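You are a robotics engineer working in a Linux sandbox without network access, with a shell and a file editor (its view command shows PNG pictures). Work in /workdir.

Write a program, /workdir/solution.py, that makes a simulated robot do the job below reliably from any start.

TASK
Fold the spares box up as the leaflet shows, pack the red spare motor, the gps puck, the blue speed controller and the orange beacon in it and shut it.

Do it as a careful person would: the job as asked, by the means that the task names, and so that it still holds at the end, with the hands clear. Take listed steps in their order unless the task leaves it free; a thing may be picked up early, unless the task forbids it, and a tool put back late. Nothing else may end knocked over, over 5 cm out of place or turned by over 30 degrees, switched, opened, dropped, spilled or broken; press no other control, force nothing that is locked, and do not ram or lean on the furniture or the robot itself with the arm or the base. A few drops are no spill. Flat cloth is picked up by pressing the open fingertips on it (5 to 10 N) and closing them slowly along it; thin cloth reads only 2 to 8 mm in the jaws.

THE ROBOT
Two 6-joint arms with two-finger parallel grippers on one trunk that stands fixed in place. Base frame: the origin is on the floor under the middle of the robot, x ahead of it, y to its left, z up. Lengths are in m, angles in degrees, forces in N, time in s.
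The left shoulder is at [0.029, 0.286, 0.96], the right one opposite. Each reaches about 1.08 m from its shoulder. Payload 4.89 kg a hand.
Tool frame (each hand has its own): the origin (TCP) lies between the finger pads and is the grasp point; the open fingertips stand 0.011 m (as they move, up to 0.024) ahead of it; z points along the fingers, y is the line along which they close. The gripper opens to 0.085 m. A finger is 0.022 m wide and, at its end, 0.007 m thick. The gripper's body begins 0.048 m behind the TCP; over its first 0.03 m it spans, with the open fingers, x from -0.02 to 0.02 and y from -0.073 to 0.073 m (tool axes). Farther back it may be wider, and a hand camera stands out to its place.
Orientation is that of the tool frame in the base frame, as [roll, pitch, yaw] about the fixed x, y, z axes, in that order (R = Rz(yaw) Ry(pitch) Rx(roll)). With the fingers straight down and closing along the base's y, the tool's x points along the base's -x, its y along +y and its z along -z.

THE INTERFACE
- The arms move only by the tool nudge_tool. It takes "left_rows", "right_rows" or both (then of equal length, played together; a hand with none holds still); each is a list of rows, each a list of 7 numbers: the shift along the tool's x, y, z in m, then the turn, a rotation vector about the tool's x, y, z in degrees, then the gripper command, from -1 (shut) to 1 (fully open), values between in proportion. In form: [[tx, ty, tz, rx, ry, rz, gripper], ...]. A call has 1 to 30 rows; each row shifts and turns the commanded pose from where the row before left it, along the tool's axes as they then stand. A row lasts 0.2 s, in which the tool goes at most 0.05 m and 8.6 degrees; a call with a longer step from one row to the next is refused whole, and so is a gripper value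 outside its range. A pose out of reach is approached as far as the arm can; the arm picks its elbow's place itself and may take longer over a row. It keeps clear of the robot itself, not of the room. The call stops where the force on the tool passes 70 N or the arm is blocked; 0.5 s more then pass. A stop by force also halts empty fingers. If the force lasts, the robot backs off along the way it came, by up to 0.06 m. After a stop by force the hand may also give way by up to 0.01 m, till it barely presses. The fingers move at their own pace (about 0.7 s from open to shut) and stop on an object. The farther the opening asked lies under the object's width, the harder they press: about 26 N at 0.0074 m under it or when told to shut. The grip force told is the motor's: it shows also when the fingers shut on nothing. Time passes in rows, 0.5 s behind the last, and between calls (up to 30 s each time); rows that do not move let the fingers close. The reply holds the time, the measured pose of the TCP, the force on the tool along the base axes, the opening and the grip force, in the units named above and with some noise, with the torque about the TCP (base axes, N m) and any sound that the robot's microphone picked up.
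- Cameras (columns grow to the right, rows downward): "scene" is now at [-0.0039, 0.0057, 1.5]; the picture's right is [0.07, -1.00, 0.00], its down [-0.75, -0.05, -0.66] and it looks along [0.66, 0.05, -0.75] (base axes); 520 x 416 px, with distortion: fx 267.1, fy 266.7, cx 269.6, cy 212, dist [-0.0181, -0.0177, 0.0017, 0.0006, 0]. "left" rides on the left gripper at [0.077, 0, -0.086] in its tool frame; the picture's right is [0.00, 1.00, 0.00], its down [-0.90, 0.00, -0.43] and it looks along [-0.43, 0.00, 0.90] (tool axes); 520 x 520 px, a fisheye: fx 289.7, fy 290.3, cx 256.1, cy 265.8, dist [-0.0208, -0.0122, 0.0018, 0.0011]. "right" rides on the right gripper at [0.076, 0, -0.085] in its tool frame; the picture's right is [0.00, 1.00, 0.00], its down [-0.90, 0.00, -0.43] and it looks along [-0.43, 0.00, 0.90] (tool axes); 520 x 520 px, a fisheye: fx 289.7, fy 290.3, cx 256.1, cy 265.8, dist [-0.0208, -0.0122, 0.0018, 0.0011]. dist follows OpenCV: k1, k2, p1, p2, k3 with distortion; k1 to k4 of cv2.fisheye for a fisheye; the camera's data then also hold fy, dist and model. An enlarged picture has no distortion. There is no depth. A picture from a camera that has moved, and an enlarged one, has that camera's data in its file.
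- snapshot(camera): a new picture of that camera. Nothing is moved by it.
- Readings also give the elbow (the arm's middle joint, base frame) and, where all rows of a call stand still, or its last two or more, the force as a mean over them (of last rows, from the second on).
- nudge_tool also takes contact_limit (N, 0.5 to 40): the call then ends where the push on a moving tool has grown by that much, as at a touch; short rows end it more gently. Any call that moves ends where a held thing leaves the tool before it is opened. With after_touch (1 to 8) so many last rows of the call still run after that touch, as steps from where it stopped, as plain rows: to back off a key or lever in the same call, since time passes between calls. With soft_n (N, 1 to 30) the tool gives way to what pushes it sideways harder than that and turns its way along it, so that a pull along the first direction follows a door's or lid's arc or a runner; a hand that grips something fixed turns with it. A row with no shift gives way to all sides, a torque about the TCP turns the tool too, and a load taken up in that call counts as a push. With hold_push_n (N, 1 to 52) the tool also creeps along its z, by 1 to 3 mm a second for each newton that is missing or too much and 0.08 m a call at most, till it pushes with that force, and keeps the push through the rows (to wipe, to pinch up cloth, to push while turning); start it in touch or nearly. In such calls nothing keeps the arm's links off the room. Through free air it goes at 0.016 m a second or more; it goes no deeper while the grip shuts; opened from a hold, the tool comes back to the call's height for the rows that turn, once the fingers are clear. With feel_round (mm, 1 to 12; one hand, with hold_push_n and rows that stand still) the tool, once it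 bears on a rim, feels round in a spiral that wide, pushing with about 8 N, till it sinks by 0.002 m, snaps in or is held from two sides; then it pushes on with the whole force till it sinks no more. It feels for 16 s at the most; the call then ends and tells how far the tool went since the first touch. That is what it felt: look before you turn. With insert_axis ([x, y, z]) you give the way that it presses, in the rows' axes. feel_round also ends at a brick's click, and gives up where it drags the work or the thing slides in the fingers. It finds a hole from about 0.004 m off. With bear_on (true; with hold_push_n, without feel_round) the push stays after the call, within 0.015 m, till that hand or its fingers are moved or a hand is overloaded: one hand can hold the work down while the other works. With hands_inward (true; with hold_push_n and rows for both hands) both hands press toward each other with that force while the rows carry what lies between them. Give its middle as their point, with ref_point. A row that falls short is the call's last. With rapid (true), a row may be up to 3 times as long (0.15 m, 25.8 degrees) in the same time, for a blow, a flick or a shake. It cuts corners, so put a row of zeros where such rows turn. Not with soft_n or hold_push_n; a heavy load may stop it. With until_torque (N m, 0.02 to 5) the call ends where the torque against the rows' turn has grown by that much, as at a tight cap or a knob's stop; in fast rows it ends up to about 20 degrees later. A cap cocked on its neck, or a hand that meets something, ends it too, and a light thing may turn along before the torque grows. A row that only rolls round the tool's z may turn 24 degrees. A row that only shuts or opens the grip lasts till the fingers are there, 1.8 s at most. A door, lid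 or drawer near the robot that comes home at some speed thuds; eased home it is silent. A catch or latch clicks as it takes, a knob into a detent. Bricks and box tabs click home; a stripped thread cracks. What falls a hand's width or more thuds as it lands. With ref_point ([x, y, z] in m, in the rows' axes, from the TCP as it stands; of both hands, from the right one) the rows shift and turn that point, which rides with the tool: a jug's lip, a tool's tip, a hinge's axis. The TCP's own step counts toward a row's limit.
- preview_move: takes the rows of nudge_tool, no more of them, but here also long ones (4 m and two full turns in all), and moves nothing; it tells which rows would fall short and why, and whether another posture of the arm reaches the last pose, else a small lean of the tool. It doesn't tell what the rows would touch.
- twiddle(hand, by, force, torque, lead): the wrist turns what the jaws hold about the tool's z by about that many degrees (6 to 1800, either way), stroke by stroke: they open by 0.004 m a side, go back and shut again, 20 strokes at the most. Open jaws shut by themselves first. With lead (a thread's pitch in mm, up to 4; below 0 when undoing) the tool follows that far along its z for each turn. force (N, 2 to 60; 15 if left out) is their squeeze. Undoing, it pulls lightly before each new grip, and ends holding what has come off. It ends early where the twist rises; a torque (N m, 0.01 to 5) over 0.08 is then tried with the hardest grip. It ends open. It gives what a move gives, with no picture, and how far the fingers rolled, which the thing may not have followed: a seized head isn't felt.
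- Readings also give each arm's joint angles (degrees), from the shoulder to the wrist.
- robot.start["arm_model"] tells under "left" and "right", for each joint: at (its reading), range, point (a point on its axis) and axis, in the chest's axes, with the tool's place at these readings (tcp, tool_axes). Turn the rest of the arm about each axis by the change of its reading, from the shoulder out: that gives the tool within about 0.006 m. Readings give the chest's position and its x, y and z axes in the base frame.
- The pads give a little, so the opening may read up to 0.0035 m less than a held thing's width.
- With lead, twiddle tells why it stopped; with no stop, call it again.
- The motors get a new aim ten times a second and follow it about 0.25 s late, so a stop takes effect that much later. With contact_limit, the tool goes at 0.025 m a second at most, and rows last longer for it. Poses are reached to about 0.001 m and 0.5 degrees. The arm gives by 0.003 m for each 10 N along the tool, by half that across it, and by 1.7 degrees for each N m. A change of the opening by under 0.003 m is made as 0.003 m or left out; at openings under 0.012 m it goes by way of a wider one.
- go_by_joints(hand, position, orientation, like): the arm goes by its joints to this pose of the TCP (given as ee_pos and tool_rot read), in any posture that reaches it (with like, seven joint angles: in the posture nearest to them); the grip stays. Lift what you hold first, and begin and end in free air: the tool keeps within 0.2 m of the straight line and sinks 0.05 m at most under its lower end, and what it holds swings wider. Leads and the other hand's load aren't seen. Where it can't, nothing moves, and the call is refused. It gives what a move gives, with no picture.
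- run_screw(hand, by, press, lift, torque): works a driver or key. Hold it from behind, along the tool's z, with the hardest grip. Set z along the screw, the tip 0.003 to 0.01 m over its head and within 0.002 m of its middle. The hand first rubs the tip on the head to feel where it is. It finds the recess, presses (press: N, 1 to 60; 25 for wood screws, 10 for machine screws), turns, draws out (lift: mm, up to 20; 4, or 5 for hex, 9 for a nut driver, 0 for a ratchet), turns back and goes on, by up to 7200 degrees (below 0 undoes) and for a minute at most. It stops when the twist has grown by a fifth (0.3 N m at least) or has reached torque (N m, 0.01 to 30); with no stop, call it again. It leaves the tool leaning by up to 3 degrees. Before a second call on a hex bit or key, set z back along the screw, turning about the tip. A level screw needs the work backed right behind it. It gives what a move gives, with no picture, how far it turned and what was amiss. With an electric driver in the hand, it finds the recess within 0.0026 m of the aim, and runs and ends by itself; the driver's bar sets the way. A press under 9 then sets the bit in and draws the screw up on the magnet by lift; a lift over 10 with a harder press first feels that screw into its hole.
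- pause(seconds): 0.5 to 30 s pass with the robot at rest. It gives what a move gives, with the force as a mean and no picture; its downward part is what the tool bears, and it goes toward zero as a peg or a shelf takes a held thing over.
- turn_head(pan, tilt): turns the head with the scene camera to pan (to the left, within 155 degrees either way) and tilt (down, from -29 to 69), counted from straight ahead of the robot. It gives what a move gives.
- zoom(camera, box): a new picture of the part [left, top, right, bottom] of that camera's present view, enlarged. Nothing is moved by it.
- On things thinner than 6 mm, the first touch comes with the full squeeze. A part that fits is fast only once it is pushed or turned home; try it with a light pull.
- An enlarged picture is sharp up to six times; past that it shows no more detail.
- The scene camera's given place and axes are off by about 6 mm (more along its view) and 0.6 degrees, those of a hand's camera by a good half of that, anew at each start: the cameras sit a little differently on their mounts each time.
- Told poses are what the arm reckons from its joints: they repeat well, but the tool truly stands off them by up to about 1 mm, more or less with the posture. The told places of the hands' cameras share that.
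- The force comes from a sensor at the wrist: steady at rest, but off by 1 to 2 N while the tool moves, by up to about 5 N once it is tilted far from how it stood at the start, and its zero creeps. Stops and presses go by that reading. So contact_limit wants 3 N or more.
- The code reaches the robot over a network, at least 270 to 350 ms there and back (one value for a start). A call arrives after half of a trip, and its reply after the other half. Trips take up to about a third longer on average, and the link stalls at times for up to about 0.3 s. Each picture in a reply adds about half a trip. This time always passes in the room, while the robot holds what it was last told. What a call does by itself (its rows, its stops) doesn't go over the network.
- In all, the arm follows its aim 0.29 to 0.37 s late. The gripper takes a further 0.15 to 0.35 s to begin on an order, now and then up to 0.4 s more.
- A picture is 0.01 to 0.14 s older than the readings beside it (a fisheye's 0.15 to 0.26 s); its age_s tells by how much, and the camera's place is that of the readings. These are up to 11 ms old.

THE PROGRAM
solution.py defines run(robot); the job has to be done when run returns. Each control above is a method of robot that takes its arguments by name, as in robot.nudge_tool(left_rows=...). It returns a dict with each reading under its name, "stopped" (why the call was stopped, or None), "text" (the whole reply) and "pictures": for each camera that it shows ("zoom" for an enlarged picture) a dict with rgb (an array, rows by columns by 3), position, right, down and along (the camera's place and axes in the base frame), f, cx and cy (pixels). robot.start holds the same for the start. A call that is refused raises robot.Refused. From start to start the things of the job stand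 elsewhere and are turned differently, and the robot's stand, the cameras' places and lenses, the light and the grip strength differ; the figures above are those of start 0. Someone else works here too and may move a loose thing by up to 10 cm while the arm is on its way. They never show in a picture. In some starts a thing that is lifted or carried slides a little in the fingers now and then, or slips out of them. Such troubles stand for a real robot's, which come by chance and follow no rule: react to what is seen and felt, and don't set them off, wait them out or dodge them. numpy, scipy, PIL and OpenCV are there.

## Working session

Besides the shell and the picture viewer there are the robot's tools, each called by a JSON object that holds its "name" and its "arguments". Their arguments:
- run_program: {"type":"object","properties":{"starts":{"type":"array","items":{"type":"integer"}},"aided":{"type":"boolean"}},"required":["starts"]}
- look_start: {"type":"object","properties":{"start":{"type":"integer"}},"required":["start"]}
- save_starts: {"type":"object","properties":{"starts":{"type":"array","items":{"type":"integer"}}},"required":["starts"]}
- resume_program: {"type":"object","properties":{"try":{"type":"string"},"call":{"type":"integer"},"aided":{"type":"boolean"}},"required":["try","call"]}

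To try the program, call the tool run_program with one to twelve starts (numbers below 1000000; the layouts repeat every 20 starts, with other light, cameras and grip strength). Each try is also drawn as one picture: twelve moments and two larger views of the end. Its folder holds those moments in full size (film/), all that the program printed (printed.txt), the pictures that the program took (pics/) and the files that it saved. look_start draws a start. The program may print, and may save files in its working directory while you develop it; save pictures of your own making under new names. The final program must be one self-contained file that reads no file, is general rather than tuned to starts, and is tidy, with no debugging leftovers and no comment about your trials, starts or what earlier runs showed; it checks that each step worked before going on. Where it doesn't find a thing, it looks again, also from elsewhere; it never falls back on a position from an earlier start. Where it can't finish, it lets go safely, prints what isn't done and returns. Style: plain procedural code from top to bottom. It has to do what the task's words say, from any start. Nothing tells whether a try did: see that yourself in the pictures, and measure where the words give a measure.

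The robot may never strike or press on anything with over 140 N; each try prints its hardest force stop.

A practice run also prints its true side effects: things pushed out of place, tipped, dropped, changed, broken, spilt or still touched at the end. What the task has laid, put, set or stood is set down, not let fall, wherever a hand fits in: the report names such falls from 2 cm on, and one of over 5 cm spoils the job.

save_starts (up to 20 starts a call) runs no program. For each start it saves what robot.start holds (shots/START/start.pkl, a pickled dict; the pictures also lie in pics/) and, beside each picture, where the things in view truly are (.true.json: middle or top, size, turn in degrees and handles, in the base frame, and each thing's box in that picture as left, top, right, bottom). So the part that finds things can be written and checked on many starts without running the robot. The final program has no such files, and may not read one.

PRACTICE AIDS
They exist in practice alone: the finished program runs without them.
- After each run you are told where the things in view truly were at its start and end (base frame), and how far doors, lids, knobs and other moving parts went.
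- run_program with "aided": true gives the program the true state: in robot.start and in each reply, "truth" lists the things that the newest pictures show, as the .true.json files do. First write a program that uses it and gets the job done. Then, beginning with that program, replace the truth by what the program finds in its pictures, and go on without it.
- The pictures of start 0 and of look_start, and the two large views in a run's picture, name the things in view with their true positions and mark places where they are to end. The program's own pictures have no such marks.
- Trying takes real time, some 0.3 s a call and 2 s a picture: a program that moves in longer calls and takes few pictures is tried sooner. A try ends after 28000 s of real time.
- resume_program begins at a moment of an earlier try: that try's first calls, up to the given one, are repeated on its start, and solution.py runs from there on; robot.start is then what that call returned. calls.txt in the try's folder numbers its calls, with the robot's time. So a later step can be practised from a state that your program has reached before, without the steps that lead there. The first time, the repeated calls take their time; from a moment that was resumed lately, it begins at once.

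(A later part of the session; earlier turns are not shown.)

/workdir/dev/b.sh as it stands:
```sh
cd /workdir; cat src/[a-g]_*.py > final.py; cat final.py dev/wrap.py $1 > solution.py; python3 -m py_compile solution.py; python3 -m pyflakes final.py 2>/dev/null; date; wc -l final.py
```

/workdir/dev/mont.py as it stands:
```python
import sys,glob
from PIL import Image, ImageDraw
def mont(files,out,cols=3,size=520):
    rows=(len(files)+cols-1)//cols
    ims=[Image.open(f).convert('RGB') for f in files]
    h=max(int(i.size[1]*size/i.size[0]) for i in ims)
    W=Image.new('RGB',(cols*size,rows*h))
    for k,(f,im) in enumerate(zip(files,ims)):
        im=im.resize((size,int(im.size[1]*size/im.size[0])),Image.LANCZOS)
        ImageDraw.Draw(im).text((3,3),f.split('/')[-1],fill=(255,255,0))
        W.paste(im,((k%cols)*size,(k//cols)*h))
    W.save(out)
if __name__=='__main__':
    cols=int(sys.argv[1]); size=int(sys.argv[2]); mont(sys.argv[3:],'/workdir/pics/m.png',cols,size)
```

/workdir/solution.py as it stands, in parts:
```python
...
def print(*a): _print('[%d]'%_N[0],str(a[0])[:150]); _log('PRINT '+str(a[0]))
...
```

{"name": "resume_program", "arguments": {"try": "051_start205", "call": 266, "aided": true}}

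```text
start 205: the program ran to its end; ended at 885 s after 133 calls; force stops 0; side effects: none; picture: runs/056_start205/film.png
truly, at the start (base frame, m): spares box middle [0.529, 0.059, 0.741], turned -175.0 degrees; red spare motor middle [0.683, -0.253, 0.751], turned 150.0 degrees; spares box inside top [0.529, 0.057, 0.743], turned -175.0 degrees; gps puck middle [0.581, -0.299, 0.749], turned 162.0 degrees; blue speed controller middle [0.661, 0.3, 0.748], turned 162.0 degrees; orange beacon middle [0.711, 0.162, 0.749], turned 106.0 degrees; spares box lid flap middle [0.556, -0.229, 0.741], turned to 0.0 degrees (shut 90.0, open 0.0); spares box lid middle [0.548, -0.138, 0.741], turned to 0.0 degrees (shut 90.0, open 0.0); spares box left lid wing middle [0.653, -0.131, 0.741], turned to 0.0 degrees (shut 90.0, open 0.0); spares box inner wall middle [0.514, 0.215, 0.741], turned to -0.0 degrees (shut 90.0, open 0.0); spares box left front ear middle [0.635, 0.172, 0.741], turned to -0.0 degrees (shut 90.0, open 0.0); spares box wall top middle [0.516, 0.187, 0.741], turned to -0.0 degrees (shut 90.0, open 0.0); spares box back wall middle [0.538, -0.042, 0.741], turned to -0.0 degrees (shut 90.0, open 0.0); spares box right lid wing middle [0.443, -0.151, 0.741], turned to 0.0 degrees (shut 90.0, open 0.0); spares box left back ear middle [0.654, -0.03, 0.741], turned to 0.0 degrees (shut 90.0, open 0.0); spares box front wall middle [0.519, 0.16, 0.741], turned to -0.0 degrees (shut 90.0, open 0.0)
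truly, at the end (base frame, m): spares box middle [0.509, 0.065, 0.741], turned -179.0 degrees; spares box wall top middle [0.507, 0.138, 0.791], turned to 87.8 degrees (shut 90.0, open 0.0); spares box front wall middle [0.507, 0.142, 0.766], turned to 89.4 degrees (shut 90.0, open 0.0); spares box inner wall middle [0.508, 0.134, 0.767], turned to 91.3 degrees (shut 90.0, open 0.0); spares box lid flap middle [0.508, 0.13, 0.769], turned to 86.6 degrees (shut 90.0, open 0.0); orange push-on propeller middle [0.507, 0.675, 0.761], turned 0.0 degrees; green push-on propeller middle [0.557, 0.675, 0.761], turned 0.0 degrees; green push-on propeller middle [0.607, 0.675, 0.761], turned 0.0 degrees; spares box lid middle [0.509, 0.058, 0.79], turned to 93.1 degrees (shut 90.0, open 0.0); spares box right lid wing middle [0.425, 0.059, 0.771], turned to 100.3 degrees (shut 90.0, open 0.0); spares box right side middle [0.417, 0.063, 0.766], turned to 89.3 degrees (shut 90.0, open 0.0); orange push-on propeller middle [0.657, 0.675, 0.761], turned 0.0 degrees; propeller board middle [0.647, 0.675, 0.754], turned -90.0 degrees; gps mast middle [0.777, 0.617, 0.79], turned 90.0 degrees; spares box left side middle [0.601, 0.067, 0.766], turned to 89.3 degrees (shut 90.0, open 0.0)
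truly, parts that move: spares box lid flap turns from 90 (shut) to 0 (open) degrees: 0 at the start, 0 to 97.7 on the way, 86.6 at the end; spares box lid turns from 90 (shut) to 0 (open) degrees: 0 at the start, -0.1 to 93.1 on the way, 93.1 at the end; spares box left lid wing turns from 90 (shut) to 0 (open) degrees: 0 at the start, 0 to 168.1 on the way, 99.3 at the end; spares box inner wall turns from 90 (shut) to 0 (open) degrees: -0 at the start, -0 to 109.1 on the way, 91.3 at the end; spares box left front ear turns from 90 (shut) to 0 (open) degrees: -0 at the start, -26.1 to 147.8 on the way, 89.6 at the end; spares box wall top turns from 90 (shut) to 0 (open) degrees: -0 at the start, -0 to 99 on the way, 87.8 at the end; spares box back wall turns from 90 (shut) to 0 (open) degrees: -0 at the start, -0.7 to 90.5 on the way, 87.5 at the end; spares box right lid wing turns from 90 (shut) to 0 (open) degrees: 0 at the start, 0 to 169.8 on the way, 100.3 at the end
[15] While packing: the red spare motor had to be drawn clear.
[28] While packing: the red spare motor had to be drawn clear.
[56] While packing: stopped in row 8 (right hand): the held thing left the tool.
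```

View /workdir/runs/056_start205/film.png

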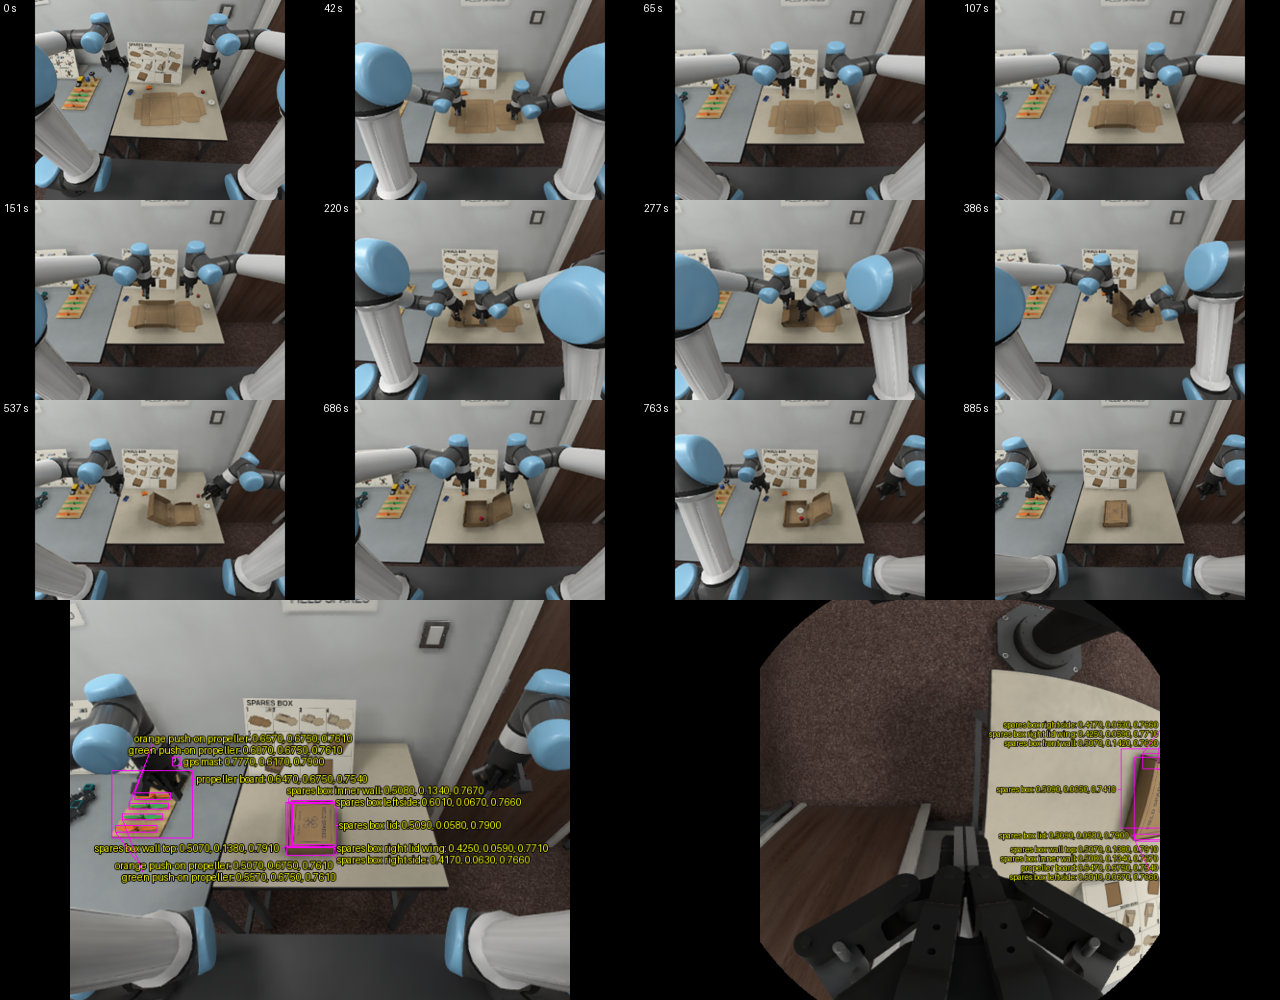

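```bash
cd /workdir && sh dev/b.sh && awk 'length>120' final.py; cp final.py solution.py; cp final.py dev/final_v3.py; python3 -m pyflakes solution.py; grep -n "open(\|truth\|pickle\|start [0-9]" solution.py; cat dev/inbox.py
```

```text
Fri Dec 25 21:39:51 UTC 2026
1435 final.py
"""last look into the box before the lid is shut, per run"""
import sys,glob,os,re
sys.path.insert(0,'/workdir/dev')
from mont import mont
out=[]
for run in sys.argv[1:]:
    fs=sorted(glob.glob(run+'/pics/*.png'),key=lambda f:int(os.path.basename(f).split('_')[0]))
    num=lambda f:int(os.path.basename(f).split('_')[0])
    best=None
    for i in range(len(fs)-2):
        a,b,c=fs[i:i+3]
        if 'zoom' in a and 'zoom' not in b and num(b)==num(a)+1 and 'zoom' in c and num(c)<=num(b)+3: best=b
    out.append(best); print(run,best)
mont(out,'/workdir/pics/m.png',4,400)
python3.13: No module named pyflakes
```

```bash
cd /workdir && python3 - <<'E'
import ast,collections
t=ast.parse(open('solution.py').read())
loads=collections.Counter(n.id for n in ast.walk(t) if isinstance(n,ast.Name) and isinstance(n.ctx,ast.Load))
top=[n.name for n in t.body if isinstance(n,(ast.FunctionDef,ast.ClassDef))]+[x.id for n in t.body if isinstance(n,ast.Assign) for tg in n.targets for x in ast.walk(tg) if isinstance(x,ast.Name)]
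print('unused top',[n for n in top if not loads[n]])
import builtins
for f in t.body:
    if isinstance(f,ast.FunctionDef):
        st={n.id for n in ast.walk(f) if isinstance(n,ast.Name) and isinstance(n.ctx,ast.Store)}|{a.arg for a in ast.walk(f) if isinstance(a,ast.arg)}|{n.name for n in ast.walk(f) if isinstance(n,(ast.FunctionDef,ast.ExceptHandler)) and n.name and n is not f}
        ld={n.id for n in ast.walk(f) if isinstance(n,ast.Name) and isinstance(n.ctx,ast.Load)}
        if st-ld-{'_'}: print(f.name,'unused',st-ld-{'_'})
        u=ld-st-set(top)-set(dir(builtins))-{'np','cv2','Rotation'}
        if u: print(f.name,'undefined',u)
E
```

```text
unused top ['run']
```

{"name": "run_program", "arguments": {"starts": [300,301,302,303,304,305,306,307,308,309,310,311]}}

```text
start 300: the program ran to its end; ended at 827 s after 375 calls; force stops 0; side effects: none; picture: runs/057_start300/film.png
truly, at the start (base frame, m): spares box middle [0.698, -0.055, 0.741], turned 5.0 degrees; red spare motor middle [0.729, -0.283, 0.751], turned 52.0 degrees; spares box inside top [0.698, -0.053, 0.743], turned 5.0 degrees; gps puck middle [0.532, -0.303, 0.749], turned 104.0 degrees; blue speed controller middle [0.825, 0.25, 0.748], turned 11.0 degrees; orange beacon middle [0.528, 0.295, 0.749], turned 56.0 degrees; spares box left front ear middle [0.591, -0.166, 0.741], turned to -0.0 degrees (shut 90.0, open 0.0); spares box inner wall middle [0.711, -0.211, 0.741], turned to 0.0 degrees (shut 90.0, open 0.0); spares box wall top middle [0.709, -0.183, 0.741], turned to -0.0 degrees (shut 90.0, open 0.0); spares box left lid wing middle [0.577, 0.137, 0.741], turned to 0.0 degrees (shut 90.0, open 0.0); spares box front wall middle [0.706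, -0.155, 0.741], turned to -0.0 degrees (shut 90.0, open 0.0); spares box left back ear middle [0.575, 0.037, 0.741], turned to 0.0 degrees (shut 90.0, open 0.0); spares box lid middle [0.683, 0.142, 0.741], turned to 0.0 degrees (shut 90.0, open 0.0); spares box lid flap middle [0.675, 0.233, 0.741], turned to 0.0 degrees (shut 90.0, open 0.0); spares box left side middle [0.583, -0.064, 0.741], turned to 0.0 degrees (shut 90.0, open 0.0); spares box back wall middle [0.69, 0.046, 0.741], turned to -0.0 degrees (shut 90.0, open 0.0)
truly, at the end (base frame, m): spares box middle [0.572, -0.07, 0.741], turned 1.0 degrees; spares box wall top middle [0.573, -0.143, 0.791], turned to 86.9 degrees (shut 90.0, open 0.0); spares box front wall middle [0.573, -0.147, 0.766], turned to 89.4 degrees (shut 90.0, open 0.0); spares box inner wall middle [0.573, -0.139, 0.767], turned to 92.3 degrees (shut 90.0, open 0.0); spares box lid flap middle [0.573, -0.135, 0.768], turned to 86.2 degrees (shut 90.0, open 0.0); orange push-on propeller middle [0.607, 0.675, 0.761], turned 0.0 degrees; spares box left side middle [0.481, -0.071, 0.766], turned to 89.8 degrees (shut 90.0, open 0.0); spares box left lid wing middle [0.489, -0.066, 0.771], turned to 100.7 degrees (shut 90.0, open 0.0); spares box lid middle [0.572, -0.063, 0.789], turned to 93.5 degrees (shut 90.0, open 0.0); green push-on propeller middle [0.657, 0.675, 0.761], turned 0.0 degrees
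truly, parts that move: spares box left front ear turns from 90 (shut) to 0 (open) degrees: -0 at the start, -27.9 to 151.8 on the way, 89.6 at the end; spares box inner wall turns from 90 (shut) to 0 (open) degrees: 0 at the start, 0 to 108.5 on the way, 92.3 at the end; spares box wall top turns from 90 (shut) to 0 (open) degrees: -0 at the start, -0 to 99 on the way, 86.9 at the end; spares box left lid wing turns from 90 (shut) to 0 (open) degrees: 0 at the start, 0 to 170.3 on the way, 100.7 at the end; spares box front wall turns from 90 (shut) to 0 (open) degrees: -0 at the start, -0.2 to 90.7 on the way, 89.4 at the end; spares box left back ear turns from 90 (shut) to 0 (open) degrees: 0 at the start, -27.9 to 151.4 on the way, 89.4 at the end; spares box lid turns from 90 (shut) to 0 (open) degrees: 0 at the start, -0.1 to 93.5 on the way, 93.5 at the end; spares box lid flap turns from 90 (shut) to 0 (open) degrees: 0 at the start, 0 to 99.5 on the way, 86.2 at the end

start 301: the program ran to its end; ended at 756 s after 356 calls; force stops 0; side effects: none; picture: runs/057_start301/film.png
truly, at the start (base frame, m): spares box middle [0.585, 0.008, 0.741], turned 31.0 degrees; red spare motor middle [0.59, -0.287, 0.751], turned -37.0 degrees; spares box inside top [0.584, 0.01, 0.743], turned 31.0 degrees; gps puck middle [0.797, -0.193, 0.749], turned 148.0 degrees; blue speed controller middle [0.829, 0.245, 0.748], turned -18.0 degrees; orange beacon middle [0.745, 0.293, 0.749], turned -22.0 degrees; spares box left front ear middle [0.537, -0.139, 0.741], turned to -0.0 degrees (shut 90.0, open 0.0); spares box right lid wing middle [0.574, 0.234, 0.741], turned to 0.0 degrees (shut 90.0, open 0.0); spares box left side middle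 [0.485, -0.051, 0.741], turned to 0.0 degrees (shut 90.0, open 0.0); spares box wall top middle [0.65, -0.103, 0.741], turned to -0.0 degrees (shut 90.0, open 0.0); spares box front wall middle [0.636, -0.079, 0.741], turned to -0.0 degrees (shut 90.0, open 0.0); spares box inner wall middle [0.664, -0.127, 0.741], turned to -0.0 degrees (shut 90.0, open 0.0); spares box right back ear middle [0.634, 0.154, 0.741], turned to 0.0 degrees (shut 90.0, open 0.0); spares box lid flap middle [0.438, 0.257, 0.741], turned to 0.0 degrees (shut 90.0, open 0.0); spares box lid middle [0.485, 0.178, 0.741], turned to -0.0 degrees (shut 90.0, open 0.0); spares box left back ear middle [0.434, 0.036, 0.741], turned to 0.0 degrees (shut 90.0, open 0.0)
truly, at the end (base frame, m): spares box middle [0.571, -0.057, 0.741], turned -1.0 degrees; spares box wall top middle [0.57, -0.131, 0.791], turned to 87.3 degrees (shut 90.0, open 0.0); spares box front wall middle [0.57, -0.134, 0.766], turned to 89.4 degrees (shut 90.0, open 0.0); spares box inner wall middle [0.57, -0.127, 0.767], turned to 91.9 degrees (shut 90.0, open 0.0); spares box lid flap middle [0.57, -0.123, 0.769], turned to 86.5 degrees (shut 90.0, open 0.0); orange push-on propeller middle [0.607, 0.675, 0.761], turned 0.0 degrees; spares box left side middle [0.479, -0.056, 0.766], turned to 89.6 degrees (shut 90.0, open 0.0); spares box left lid wing middle [0.487, -0.052, 0.771], turned to 101.1 degrees (shut 90.0, open 0.0); green push-on propeller middle [0.657, 0.675, 0.761], turned 0.0 degrees; spares box lid middle [0.571, -0.05, 0.79], turned to 93.2 degrees (shut 90.0, open 0.0)
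truly, parts that move: spares box left front ear turns from 90 (shut) to 0 (open) degrees: -0 at the start, -27.9 to 150.1 on the way, 89.6 at the end; spares box right lid wing turns from 90 (shut) to 0 (open) degrees: 0 at the start, 0 to 167.5 on the way, 99 at the end; spares box left side turns from 90 (shut) to 0 (open) degrees: 0 at the start, 0 to 146.6 on the way, 89.6 at the end; spares box wall top turns from 90 (shut) to 0 (open) degrees: -0 at the start, -0 to 98.9 on the way, 87.3 at the end; spares box front wall turns from 90 (shut) to 0 (open) degrees: -0 at the start, -0.1 to 90.7 on the way, 89.4 at the end; spares box inner wall turns from 90 (shut) to 0 (open) degrees: -0 at the start, -0 to 108.7 on the way, 91.9 at the end; spares box right back ear turns from 90 (shut) to 0 (open) degrees: 0 at the start, -27.9 to 150.3 on the way, 89.4 at the end; spares box lid flap turns from 90 (shut) to 0 (open) degrees: 0 at the start, 0 to 99.1 on the way, 86.5 at the end

start 302: the program ran to its end; ended at 766 s after 339 calls; force stops 0; side effects: none; picture: runs/057_start302/film.png
truly, at the start (base frame, m): spares box middle [0.529, 0.071, 0.741], turned -176.0 degrees; red spare motor middle [0.662, -0.229, 0.751], turned 39.0 degrees; spares box inside top [0.529, 0.069, 0.743], turned -176.0 degrees; gps puck middle [0.754, -0.094, 0.749], turned -155.0 degrees; blue speed controller middle [0.755, 0.121, 0.748], turned 7.0 degrees; orange beacon middle [0.639, 0.31, 0.749], turned -103.0 degrees; spares box inner wall middle [0.519, 0.227, 0.741], turned to 0.0 degrees (shut 90.0, open 0.0); spares box wall top middle [0.521, 0.2, 0.741], turned to -0.0 degrees (shut 90.0, open 0.0); spares box lid flap middle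 [0.548, -0.217, 0.741], turned to 0.0 degrees (shut 90.0, open 0.0); spares box left front ear middle [0.638, 0.18, 0.741], turned to -0.0 degrees (shut 90.0, open 0.0); spares box left lid wing middle [0.647, -0.122, 0.741], turned to 0.0 degrees (shut 90.0, open 0.0); spares box front wall middle [0.523, 0.172, 0.741], turned to -0.0 degrees (shut 90.0, open 0.0); spares box lid middle [0.542, -0.126, 0.741], turned to 0.0 degrees (shut 90.0, open 0.0); spares box right front ear middle [0.407, 0.166, 0.741], turned to -0.0 degrees (shut 90.0, open 0.0); spares box left back ear middle [0.651, -0.022, 0.741], turned to 0.0 degrees (shut 90.0, open 0.0); spares box right lid wing middle [0.436, -0.136, 0.741], turned to 0.0 degrees (shut 90.0, open 0.0)
truly, at the end (base frame, m): spares box middle [0.525, 0.065, 0.741], turned 180.0 degrees; spares box wall top middle [0.526, 0.139, 0.791], turned to 88.0 degrees (shut 90.0, open 0.0); spares box front wall middle [0.526, 0.142, 0.766], turned to 89.4 degrees (shut 90.0, open 0.0); spares box inner wall middle [0.526, 0.135, 0.767], turned to 91.1 degrees (shut 90.0, open 0.0); spares box lid flap middle [0.526, 0.131, 0.769], turned to 86.7 degrees (shut 90.0, open 0.0); spares box lid middle [0.525, 0.058, 0.79], turned to 92.9 degrees (shut 90.0, open 0.0); spares box right side middle [0.433, 0.066, 0.766], turned to 89.3 degrees (shut 90.0, open 0.0); spares box right lid wing middle [0.441, 0.062, 0.771], turned to 99.6 degrees (shut 90.0, open 0.0); orange push-on propeller middle [0.557, 0.725, 0.761], turned 0.0 degrees; green push-on propeller middle [0.607, 0.725, 0.761], turned 0.0 degrees; spares box left side middle [0.617, 0.065, 0.766], turned to 89.4 degrees (shut 90.0, open 0.0)
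truly, parts that move: spares box inner wall turns from 90 (shut) to 0 (open) degrees: 0 at the start, 0 to 108.7 on the way, 91.1 at the end; spares box wall top turns from 90 (shut) to 0 (open) degrees: -0 at the start, -0 to 98.3 on the way, 88 at the end; spares box lid flap turns from 90 (shut) to 0 (open) degrees: 0 at the start, 0 to 98.5 on the way, 86.7 at the end; spares box left front ear turns from 90 (shut) to 0 (open) degrees: -0 at the start, -27.9 to 147.5 on the way, 89.6 at the end; spares box left lid wing turns from 90 (shut) to 0 (open) degrees: 0 at the start, 0 to 170.9 on the way, 101 at the end; spares box front wall turns from 90 (shut) to 0 (open) degrees: -0 at the start, -0.2 to 90.1 on the way, 89.4 at the end; spares box lid turns from 90 (shut) to 0 (open) degrees: 0 at the start, -0.1 to 92.9 on the way, 92.9 at the end; spares box right front ear turns from 90 (shut) to 0 (open) degrees: -0 at the start, -27 to 150.2 on the way, 89.6 at the end

start 303: the program ran to its end; ended at 776 s after 352 calls; force stops 0; side effects: none; picture: runs/057_start303/film.png
truly, at the start (base frame, m): spares box middle [0.553, 0.031, 0.741], turned -164.0 degrees; red spare motor middle [0.81, -0.299, 0.751], turned -40.0 degrees; spares box inside top [0.554, 0.029, 0.743], turned -164.0 degrees; gps puck middle [0.742, -0.266, 0.749], turned 166.0 degrees; blue speed controller middle [0.525, 0.279, 0.748], turned 13.0 degrees; orange beacon middle [0.698, 0.242, 0.749], turned -92.0 degrees; spares box right lid wing middle [0.506, -0.191, 0.741], turned to 0.0 degrees (shut 90.0, open 0.0); spares box left front ear middle [0.637, 0.161, 0.741], turned to -0.0 degrees (shut 90.0, open 0.0); spares box lid middle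 [0.607, -0.159, 0.741], turned to 0.0 degrees (shut 90.0, open 0.0); spares box lid flap middle [0.632, -0.247, 0.741], turned to 0.0 degrees (shut 90.0, open 0.0); spares box right back ear middle [0.469, -0.097, 0.741], turned to 0.0 degrees (shut 90.0, open 0.0); spares box back wall middle [0.581, -0.067, 0.741], turned to -0.0 degrees (shut 90.0, open 0.0); spares box left side middle [0.665, 0.062, 0.741], turned to 0.0 degrees (shut 90.0, open 0.0); box leaflet middle [0.939, 0.076, 0.873], turned -91.0 degrees; spares box inner wall middle [0.511, 0.182, 0.741], turned to -0.0 degrees (shut 90.0, open 0.0); spares box wall top middle [0.519, 0.155, 0.741], turned to -0.0 degrees (shut 90.0, open 0.0)
truly, at the end (base frame, m): spares box middle [0.574, 0.04, 0.741], turned -180.0 degrees; spares box inside top [0.574, 0.039, 0.743], turned -180.0 degrees; spares box wall top middle [0.574, 0.114, 0.791], turned to 86.8 degrees (shut 90.0, open 0.0); spares box front wall middle [0.574, 0.117, 0.766], turned to 89.4 degrees (shut 90.0, open 0.0); spares box inner wall middle [0.574, 0.11, 0.767], turned to 92.4 degrees (shut 90.0, open 0.0); spares box lid flap middle [0.574, 0.106, 0.768], turned to 86.2 degrees (shut 90.0, open 0.0); orange push-on propeller middle [0.607, 0.675, 0.761], turned 0.0 degrees; green push-on propeller middle [0.657, 0.675, 0.761], turned 0.0 degrees; spares box right side middle [0.482, 0.04, 0.766], turned to 89.4 degrees (shut 90.0, open 0.0); spares box right lid wing middle [0.49, 0.036, 0.771], turned to 99.2 degrees (shut 90.0, open 0.0); spares box lid middle [0.574, 0.033, 0.789], turned to 93.5 degrees (shut 90.0, open 0.0)
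truly, parts that move: spares box right lid wing turns from 90 (shut) to 0 (open) degrees: 0 at the start, 0 to 167.6 on the way, 99.2 at the end; spares box left front ear turns from 90 (shut) to 0 (open) degrees: -0 at the start, -24.7 to 150.1 on the way, 89.6 at the end; spares box lid turns from 90 (shut) to 0 (open) degrees: 0 at the start, -0.1 to 93.5 on the way, 93.5 at the end; spares box lid flap turns from 90 (shut) to 0 (open) degrees: 0 at the start, 0 to 96.2 on the way, 86.2 at the end; spares box right back ear turns from 90 (shut) to 0 (open) degrees: 0 at the start, -27.9 to 149.4 on the way, 89.4 at the end; spares box back wall turns from 90 (shut) to 0 (open) degrees: -0 at the start, -0.7 to 90.5 on the way, 87.5 at the end; spares box left side turns from 90 (shut) to 0 (open) degrees: 0 at the start, 0 to 145 on the way, 89.4 at the end; spares box inner wall turns from 90 (shut) to 0 (open) degrees: -0 at the start, -0 to 108.9 on the way, 92.4 at the end

start 304: the program ran to its end; ended at 792 s after 355 calls; force stops 0; side effects: none; picture: runs/057_start304/film.png
truly, at the start (base frame, m): spares box middle [0.529, 0.025, 0.741], turned 154.0 degrees; red spare motor middle [0.584, -0.314, 0.751], turned 10.0 degrees; spares box inside top [0.528, 0.024, 0.743], turned 154.0 degrees; gps puck middle [0.725, -0.21, 0.749], turned -36.0 degrees; blue speed controller middle [0.5, 0.308, 0.748], turned -68.0 degrees; orange beacon middle [0.652, 0.247, 0.749], turned 10.0 degrees; spares box left lid wing middle [0.536, -0.201, 0.741], turned to 0.0 degrees (shut 90.0, open 0.0); spares box left back ear middle [0.589, -0.116, 0.741], turned to 0.0 degrees (shut 90.0, open 0.0); spares box lid middle [0.442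, -0.152, 0.741], turned to -0.0 degrees (shut 90.0, open 0.0); spares box lid flap middle [0.403, -0.235, 0.741], turned to 0.0 degrees (shut 90.0, open 0.0); spares box inner wall middle [0.597, 0.166, 0.741], turned to -0.0 degrees (shut 90.0, open 0.0); gps mast middle [0.827, 0.567, 0.79], turned 90.0 degrees; spares box back wall middle [0.484, -0.066, 0.741], turned to -0.0 degrees (shut 90.0, open 0.0); spares box left side middle [0.633, -0.025, 0.741], turned to 0.0 degrees (shut 90.0, open 0.0); gold thumb nut middle [0.762, 0.565, 0.759], turned 90.0 degrees; spares box wall top middle [0.585, 0.141, 0.741], turned to -0.0 degrees (shut 90.0, open 0.0)
truly, at the end (base frame, m): spares box middle [0.524, 0.052, 0.741], turned 180.0 degrees; orange push-on propeller middle [0.557, 0.625, 0.761], turned 0.0 degrees; spares box wall top middle [0.524, 0.125, 0.791], turned to 87.2 degrees (shut 90.0, open 0.0); green push-on propeller middle [0.607, 0.625, 0.761], turned 0.0 degrees; spares box front wall middle [0.524, 0.129, 0.766], turned to 89.4 degrees (shut 90.0, open 0.0); spares box inner wall middle [0.524, 0.122, 0.767], turned to 91.9 degrees (shut 90.0, open 0.0); spares box lid flap middle [0.524, 0.117, 0.769], turned to 86.7 degrees (shut 90.0, open 0.0); green push-on propeller middle [0.657, 0.625, 0.761], turned 0.0 degrees; propeller board middle [0.697, 0.625, 0.754], turned -90.0 degrees; spares box lid middle [0.524, 0.045, 0.79], turned to 93.0 degrees (shut 90.0, open 0.0); spares box right side middle [0.432, 0.052, 0.766], turned to 89.3 degrees (shut 90.0, open 0.0); spares box right lid wing middle [0.44, 0.048, 0.771], turned to 99.6 degrees (shut 90.0, open 0.0); gold thumb nut middle [0.762, 0.565, 0.759], turned 90.0 degrees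; spares box back wall middle [0.524, -0.026, 0.766], turned to 87.5 degrees (shut 90.0, open 0.0)
truly, parts that move: spares box left lid wing turns from 90 (shut) to 0 (open) degrees: 0 at the start, 0 to 170.1 on the way, 100.4 at the end; spares box left back ear turns from 90 (shut) to 0 (open) degrees: 0 at the start, -25.8 to 148.5 on the way, 89.4 at the end; spares box lid turns from 90 (shut) to 0 (open) degrees: -0 at the start, -0.1 to 93 on the way, 93 at the end; spares box lid flap turns from 90 (shut) to 0 (open) degrees: 0 at the start, 0 to 96.2 on the way, 86.7 at the end; spares box inner wall turns from 90 (shut) to 0 (open) degrees: -0 at the start, -0 to 108.8 on the way, 91.9 at the end; spares box back wall turns from 90 (shut) to 0 (open) degrees: -0 at the start, -0.7 to 90.5 on the way, 87.5 at the end; spares box left side turns from 90 (shut) to 0 (open) degrees: 0 at the start, 0 to 145.4 on the way, 89.1 at the end; spares box wall top turns from 90 (shut) to 0 (open) degrees: -0 at the start, -0 to 98.7 on the way, 87.2 at the end

start 305: the program ran to its end; ended at 806 s after 369 calls; force stops 0; side effects: none; picture: runs/057_start305/film.png
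truly, at the start (base frame, m): spares box middle [0.529, 0.059, 0.741], turned -175.0 degrees; red spare motor middle [0.683, -0.253, 0.751], turned 150.0 degrees; spares box inside top [0.529, 0.057, 0.743], turned -175.0 degrees; gps puck middle [0.581, -0.299, 0.749], turned 162.0 degrees; blue speed controller middle [0.661, 0.3, 0.748], turned 162.0 degrees; orange beacon middle [0.711, 0.162, 0.749], turned 106.0 degrees; gps mast middle [0.777, 0.617, 0.79], turned 90.0 degrees; spares box lid flap middle [0.556, -0.229, 0.741], turned to 0.0 degrees (shut 90.0, open 0.0); spares box left front ear middle [0.635, 0.172, 0.741], turned to -0.0 degrees (shut 90.0, open 0.0); spares box inner wall middle [0.514, 0.215, 0.741], turned to -0.0 degrees (shut 90.0, open 0.0); gold thumb nut middle [0.712, 0.615, 0.759], turned 90.0 degrees; spares box lid middle [0.548, -0.138, 0.741], turned to 0.0 degrees (shut 90.0, open 0.0); spares box left lid wing middle [0.653, -0.131, 0.741], turned to 0.0 degrees (shut 90.0, open 0.0); spares box wall top middle [0.516, 0.187, 0.741], turned to -0.0 degrees (shut 90.0, open 0.0); box leaflet middle [0.861, 0.118, 0.873], turned -93.0 degrees; spares box right lid wing middle [0.443, -0.151, 0.741], turned to 0.0 degrees (shut 90.0, open 0.0)
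truly, at the end (base frame, m): spares box middle [0.51, 0.064, 0.741], turned 180.0 degrees; spares box wall top middle [0.51, 0.138, 0.791], turned to 87.0 degrees (shut 90.0, open 0.0); spares box front wall middle [0.511, 0.141, 0.766], turned to 89.4 degrees (shut 90.0, open 0.0); spares box inner wall middle [0.51, 0.134, 0.767], turned to 92.1 degrees (shut 90.0, open 0.0); spares box lid flap middle [0.51, 0.129, 0.77], turned to 86.8 degrees (shut 90.0, open 0.0); orange push-on propeller middle [0.507, 0.675, 0.761], turned 0.0 degrees; green push-on propeller middle [0.557, 0.675, 0.761], turned 0.0 degrees; green push-on propeller middle [0.607, 0.675, 0.761], turned 0.0 degrees; spares box lid middle [0.51, 0.057, 0.79], turned to 92.8 degrees (shut 90.0, open 0.0); spares box right lid wing middle [0.426, 0.06, 0.772], turned to 99.4 degrees (shut 90.0, open 0.0); spares box right side middle [0.419, 0.064, 0.766], turned to 89.3 degrees (shut 90.0, open 0.0); orange push-on propeller middle [0.657, 0.675, 0.761], turned 0.0 degrees; propeller board middle [0.647, 0.675, 0.754], turned -90.0 degrees; gps mast middle [0.777, 0.617, 0.79], turned 90.0 degrees; spares box left side middle [0.602, 0.064, 0.766], turned to 89.3 degrees (shut 90.0, open 0.0)
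truly, parts that move: spares box lid flap turns from 90 (shut) to 0 (open) degrees: 0 at the start, 0 to 95.9 on the way, 86.8 at the end; spares box left front ear turns from 90 (shut) to 0 (open) degrees: -0 at the start, -27.2 to 150.6 on the way, 89.6 at the end; spares box inner wall turns from 90 (shut) to 0 (open) degrees: -0 at the start, -0 to 108.9 on the way, 92.1 at the end; spares box lid turns from 90 (shut) to 0 (open) degrees: 0 at the start, -0.1 to 92.8 on the way, 92.8 at the end; spares box left lid wing turns from 90 (shut) to 0 (open) degrees: 0 at the start, 0 to 171.4 on the way, 101.3 at the end; spares box wall top turns from 90 (shut) to 0 (open) degrees: -0 at the start, -0 to 98.7 on the way, 87 at the end; spares box right lid wing turns from 90 (shut) to 0 (open) degrees: 0 at the start, 0 to 168.1 on the way, 99.4 at the end; spares box front wall turns from 90 (shut) to 0 (open) degrees: -0 at the start, -0.1 to 90.9 on the way, 89.4 at the end
It did not work to fold a wing up.

start 306: the program ran to its end; ended at 856 s after 403 calls; force stops 0; side effects: none; picture: runs/057_start306/film.png
truly, at the start (base frame, m): spares box middle [0.461, -0.039, 0.741], turned 149.0 degrees; red spare motor middle [0.598, -0.256, 0.751], turned -74.0 degrees; spares box inside top [0.461, -0.041, 0.743], turned 149.0 degrees; gps puck middle [0.732, -0.276, 0.749], turned 4.0 degrees; blue speed controller middle [0.605, 0.256, 0.748], turned 28.0 degrees; orange beacon middle [0.663, 0.155, 0.749], turned 29.0 degrees; spares box left back ear middle [0.508, -0.186, 0.741], turned to 0.0 degrees (shut 90.0, open 0.0); spares box left lid wing middle [0.447, -0.265, 0.741], turned to 0.0 degrees (shut 90.0, open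 0.0); spares box left side middle [0.561, -0.1, 0.741], turned to 0.0 degrees (shut 90.0, open 0.0); spares box lid middle [0.359, -0.207, 0.741], turned to -0.0 degrees (shut 90.0, open 0.0); spares box back wall middle [0.409, -0.126, 0.741], turned to -0.0 degrees (shut 90.0, open 0.0); spares box inner wall middle [0.543, 0.095, 0.741], turned to -0.0 degrees (shut 90.0, open 0.0); spares box wall top middle [0.529, 0.071, 0.741], turned to -0.0 degrees (shut 90.0, open 0.0); spares box front wall middle [0.514, 0.047, 0.741], turned to -0.0 degrees (shut 90.0, open 0.0); spares box lid flap middle [0.311, -0.285, 0.741], turned to 0.0 degrees (shut 90.0, open 0.0); spares box right front ear middle [0.416, 0.109, 0.741], turned to -0.0 degrees (shut 90.0, open 0.0)
truly, at the end (base frame, m): spares box middle [0.507, 0.03, 0.741], turned 180.0 degrees; spares box inside top [0.507, 0.028, 0.743], turned 180.0 degrees; orange push-on propeller middle [0.507, 0.575, 0.761], turned 0.0 degrees; green push-on propeller middle [0.557, 0.575, 0.761], turned 0.0 degrees; green push-on propeller middle [0.607, 0.575, 0.761], turned 0.0 degrees; orange push-on propeller middle [0.657, 0.575, 0.761], turned 0.0 degrees; spares box wall top middle [0.507, 0.103, 0.791], turned to 88.0 degrees (shut 90.0, open 0.0); propeller board middle [0.647, 0.575, 0.754], turned -90.0 degrees; gold thumb nut middle [0.712, 0.515, 0.759], turned 90.0 degrees; spares box front wall middle [0.507, 0.107, 0.766], turned to 89.4 degrees (shut 90.0, open 0.0); spares box inner wall middle [0.507, 0.1, 0.767], turned to 91.2 degrees (shut 90.0, open 0.0); spares box lid flap middle [0.507, 0.095, 0.768], turned to 86.4 degrees (shut 90.0, open 0.0); gps mast middle [0.777, 0.517, 0.79],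 turned 90.0 degrees; gold thumb nut middle [0.712, 0.573, 0.759], turned 90.0 degrees; spares box back wall middle [0.506, -0.048, 0.766], turned to 87.5 degrees (shut 90.0, open 0.0); spares box lid middle [0.507, 0.023, 0.79], turned to 93.2 degrees (shut 90.0, open 0.0)
truly, parts that move: spares box left back ear turns from 90 (shut) to 0 (open) degrees: 0 at the start, -27.9 to 148.8 on the way, 89.4 at the end; spares box left lid wing turns from 90 (shut) to 0 (open) degrees: 0 at the start, 0 to 171.8 on the way, 101.4 at the end; spares box left side turns from 90 (shut) to 0 (open) degrees: 0 at the start, 0 to 146.7 on the way, 89.8 at the end; spares box lid turns from 90 (shut) to 0 (open) degrees: -0 at the start, -0.1 to 93.2 on the way, 93.2 at the end; spares box back wall turns from 90 (shut) to 0 (open) degrees: -0 at the start, -0.6 to 90.5 on the way, 87.5 at the end; spares box inner wall turns from 90 (shut) to 0 (open) degrees: -0 at the start, -0 to 109.3 on the way, 91.2 at the end; spares box wall top turns from 90 (shut) to 0 (open) degrees: -0 at the start, -0.1 to 98.5 on the way, 88 at the end; spares box front wall turns from 90 (shut) to 0 (open) degrees: -0 at the start, -0.2 to 90.9 on the way, 89.4 at the end

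start 307: the program ran to its end; ended at 797 s after 360 calls; force stops 0; side effects: none; picture: runs/057_start307/film.png
truly, at the start (base frame, m): spares box middle [0.55, 0.035, 0.741], turned 167.0 degrees; red spare motor middle [0.388, -0.318, 0.751], turned -168.0 degrees; spares box inside top [0.549, 0.034, 0.743], turned 167.0 degrees; gps puck middle [0.617, -0.285, 0.749], turned -74.0 degrees; blue speed controller middle [0.422, 0.277, 0.748], turned 177.0 degrees; orange beacon middle [0.578, 0.276, 0.749], turned 126.0 degrees; spares box lid middle [0.506, -0.157, 0.741], turned to 0.0 degrees (shut 90.0, open 0.0); spares box left lid wing middle [0.608, -0.183, 0.741], turned to 0.0 degrees (shut 90.0, open 0.0); spares box back wall middle [0.527, -0.063, 0.741], turned to -0.0 degrees (shut 90.0, open 0.0); spares box lid flap middle [0.485, -0.246, 0.741], turned to 0.0 degrees (shut 90.0, open 0.0); spares box left back ear middle [0.64, -0.089, 0.741], turned to 0.0 degrees (shut 90.0, open 0.0); spares box right lid wing middle [0.402, -0.136, 0.741], turned to 0.0 degrees (shut 90.0, open 0.0); spares box right back ear middle [0.414, -0.037, 0.741], turned to 0.0 degrees (shut 90.0, open 0.0); spares box inner wall middle [0.585, 0.188, 0.741], turned to -0.0 degrees (shut 90.0, open 0.0); spares box left side middle [0.663, 0.01, 0.741], turned to 0.0 degrees (shut 90.0, open 0.0); gps mast middle [0.777, 0.617, 0.79], turned 90.0 degrees
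truly, at the end (base frame, m): spares box middle [0.511, 0.059, 0.741], turned 179.0 degrees; spares box inside top [0.511, 0.057, 0.743], turned 179.0 degrees; spares box wall top middle [0.511, 0.132, 0.791], turned to 87.8 degrees (shut 90.0, open 0.0); spares box front wall middle [0.511, 0.136, 0.766], turned to 89.4 degrees (shut 90.0, open 0.0); spares box inner wall middle [0.511, 0.128, 0.767], turned to 91.4 degrees (shut 90.0, open 0.0); spares box lid flap middle [0.511, 0.124, 0.769], turned to 86.5 degrees (shut 90.0, open 0.0); orange push-on propeller middle [0.507, 0.675, 0.761], turned 0.0 degrees; green push-on propeller middle [0.557, 0.675, 0.761], turned 0.0 degrees; green push-on propeller middle [0.607, 0.675, 0.761], turned 0.0 degrees; spares box lid middle [0.511, 0.052, 0.79], turned to 93.2 degrees (shut 90.0, open 0.0); spares box right side middle [0.419, 0.06, 0.766], turned to 89.6 degrees (shut 90.0, open 0.0); spares box right lid wing middle [0.427, 0.055, 0.771], turned to 99.3 degrees (shut 90.0, open 0.0); orange push-on propeller middle [0.657, 0.675, 0.761], turned 0.0 degrees; propeller board middle [0.647, 0.675, 0.754], turned -90.0 degrees; gps mast middle [0.777, 0.617, 0.79], turned 90.0 degrees; spares box left side middle [0.602, 0.058, 0.766], turned to 89.6 degrees (shut 90.0, open 0.0)
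truly, parts that move: spares box lid turns from 90 (shut) to 0 (open) degrees: 0 at the start, -0.1 to 93.2 on the way, 93.2 at the end; spares box left lid wing turns from 90 (shut) to 0 (open) degrees: 0 at the start, 0 to 169.7 on the way, 100.3 at the end; spares box back wall turns from 90 (shut) to 0 (open) degrees: -0 at the start, -0.7 to 90.5 on the way, 87.5 at the end; spares box lid flap turns from 90 (shut) to 0 (open) degrees: 0 at the start, 0 to 98.8 on the way, 86.5 at the end; spares box left back ear turns from 90 (shut) to 0 (open) degrees: 0 at the start, -27.9 to 149.6 on the way, 89.4 at the end; spares box right lid wing turns from 90 (shut) to 0 (open) degrees: 0 at the start, 0 to 168 on the way, 99.3 at the end; spares box right back ear turns from 90 (shut) to 0 (open) degrees: 0 at the start, -27.9 to 153.1 on the way, 89.4 at the end; spares box inner wall turns from 90 (shut) to 0 (open) degrees: -0 at the start, -0 to 108.8 on the way, 91.4 at the end

start 308: the program ran to its end; ended at 854 s after 384 calls; force stops 0; side effects: none; picture: runs/057_start308/film.png
truly, at the start (base frame, m): spares box middle [0.57, 0.116, 0.741], turned 8.0 degrees; red spare motor middle [0.592, -0.108, 0.751], turned -3.0 degrees; spares box inside top [0.569, 0.117, 0.743], turned 8.0 degrees; gps puck middle [0.759, -0.136, 0.749], turned 88.0 degrees; blue speed controller middle [0.745, 0.323, 0.748], turned -34.0 degrees; orange beacon middle [0.756, 0.1, 0.749], turned -1.0 degrees; spares box right lid wing middle [0.647, 0.329, 0.741], turned to 0.0 degrees (shut 90.0, open 0.0); spares box lid middle [0.543, 0.311, 0.741], turned to 0.0 degrees (shut 90.0, open 0.0); spares box lid flap middle [0.53, 0.402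, 0.741], turned to 0.0 degrees (shut 90.0, open 0.0); spares box right back ear middle [0.671, 0.231, 0.741], turned to 0.0 degrees (shut 90.0, open 0.0); spares box back wall middle [0.556, 0.216, 0.741], turned to 0.0 degrees (shut 90.0, open 0.0); spares box inner wall middle [0.591, -0.039, 0.741], turned to 0.0 degrees (shut 90.0, open 0.0); spares box wall top middle [0.587, -0.012, 0.741], turned to -0.0 degrees (shut 90.0, open 0.0); spares box left lid wing middle [0.438, 0.3, 0.741], turned to 0.0 degrees (shut 90.0, open 0.0); spares box right front ear middle [0.698, 0.03, 0.741], turned to -0.0 degrees (shut 90.0, open 0.0); spares box front wall middle [0.583, 0.015, 0.741], turned to -0.0 degrees (shut 90.0, open 0.0)
truly, at the end (base frame, m): spares box middle [0.528, -0.071, 0.741], turned 0.0 degrees; spares box wall top middle [0.528, -0.144, 0.791], turned to 87.7 degrees (shut 90.0, open 0.0); spares box front wall middle [0.528, -0.148, 0.766], turned to 89.4 degrees (shut 90.0, open 0.0); spares box inner wall middle [0.528, -0.141, 0.767], turned to 91.5 degrees (shut 90.0, open 0.0); spares box lid flap middle [0.528, -0.136, 0.769], turned to 86.5 degrees (shut 90.0, open 0.0); spares box left side middle [0.436, -0.071, 0.766], turned to 89.5 degrees (shut 90.0, open 0.0); spares box lid middle [0.528, -0.064, 0.79], turned to 93.2 degrees (shut 90.0, open 0.0); spares box left lid wing middle [0.444, -0.067, 0.771], turned to 99.5 degrees (shut 90.0, open 0.0); orange push-on propeller middle [0.557, 0.725, 0.761], turned 0.0 degrees; green push-on propeller middle [0.607, 0.725, 0.761], turned 0.0 degrees; spares box right side middle [0.62, -0.071, 0.766], turned to 89.4 degrees (shut 90.0, open 0.0)
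truly, parts that move: spares box right lid wing turns from 90 (shut) to 0 (open) degrees: 0 at the start, 0 to 169.6 on the way, 100.2 at the end; spares box lid turns from 90 (shut) to 0 (open) degrees: 0 at the start, -0.1 to 93.2 on the way, 93.2 at the end; spares box lid flap turns from 90 (shut) to 0 (open) degrees: 0 at the start, 0 to 96.3 on the way, 86.5 at the end; spares box right back ear turns from 90 (shut) to 0 (open) degrees: 0 at the start, -25.2 to 150.7 on the way, 89.4 at the end; spares box back wall turns from 90 (shut) to 0 (open) degrees: 0 at the start, -0.6 to 90.5 on the way, 87.5 at the end; spares box inner wall turns from 90 (shut) to 0 (open) degrees: 0 at the start, 0 to 109.7 on the way, 91.5 at the end; spares box wall top turns from 90 (shut) to 0 (open) degrees: -0 at the start, -0.1 to 99 on the way, 87.7 at the end; spares box left lid wing turns from 90 (shut) to 0 (open) degrees: 0 at the start, 0 to 168.3 on the way, 99.5 at the end
While packing: the gps puck is not where it was seen.

start 309: the program ran to its end; ended at 908 s after 407 calls; force stops 0; side effects: none; picture: runs/057_start309/film.png
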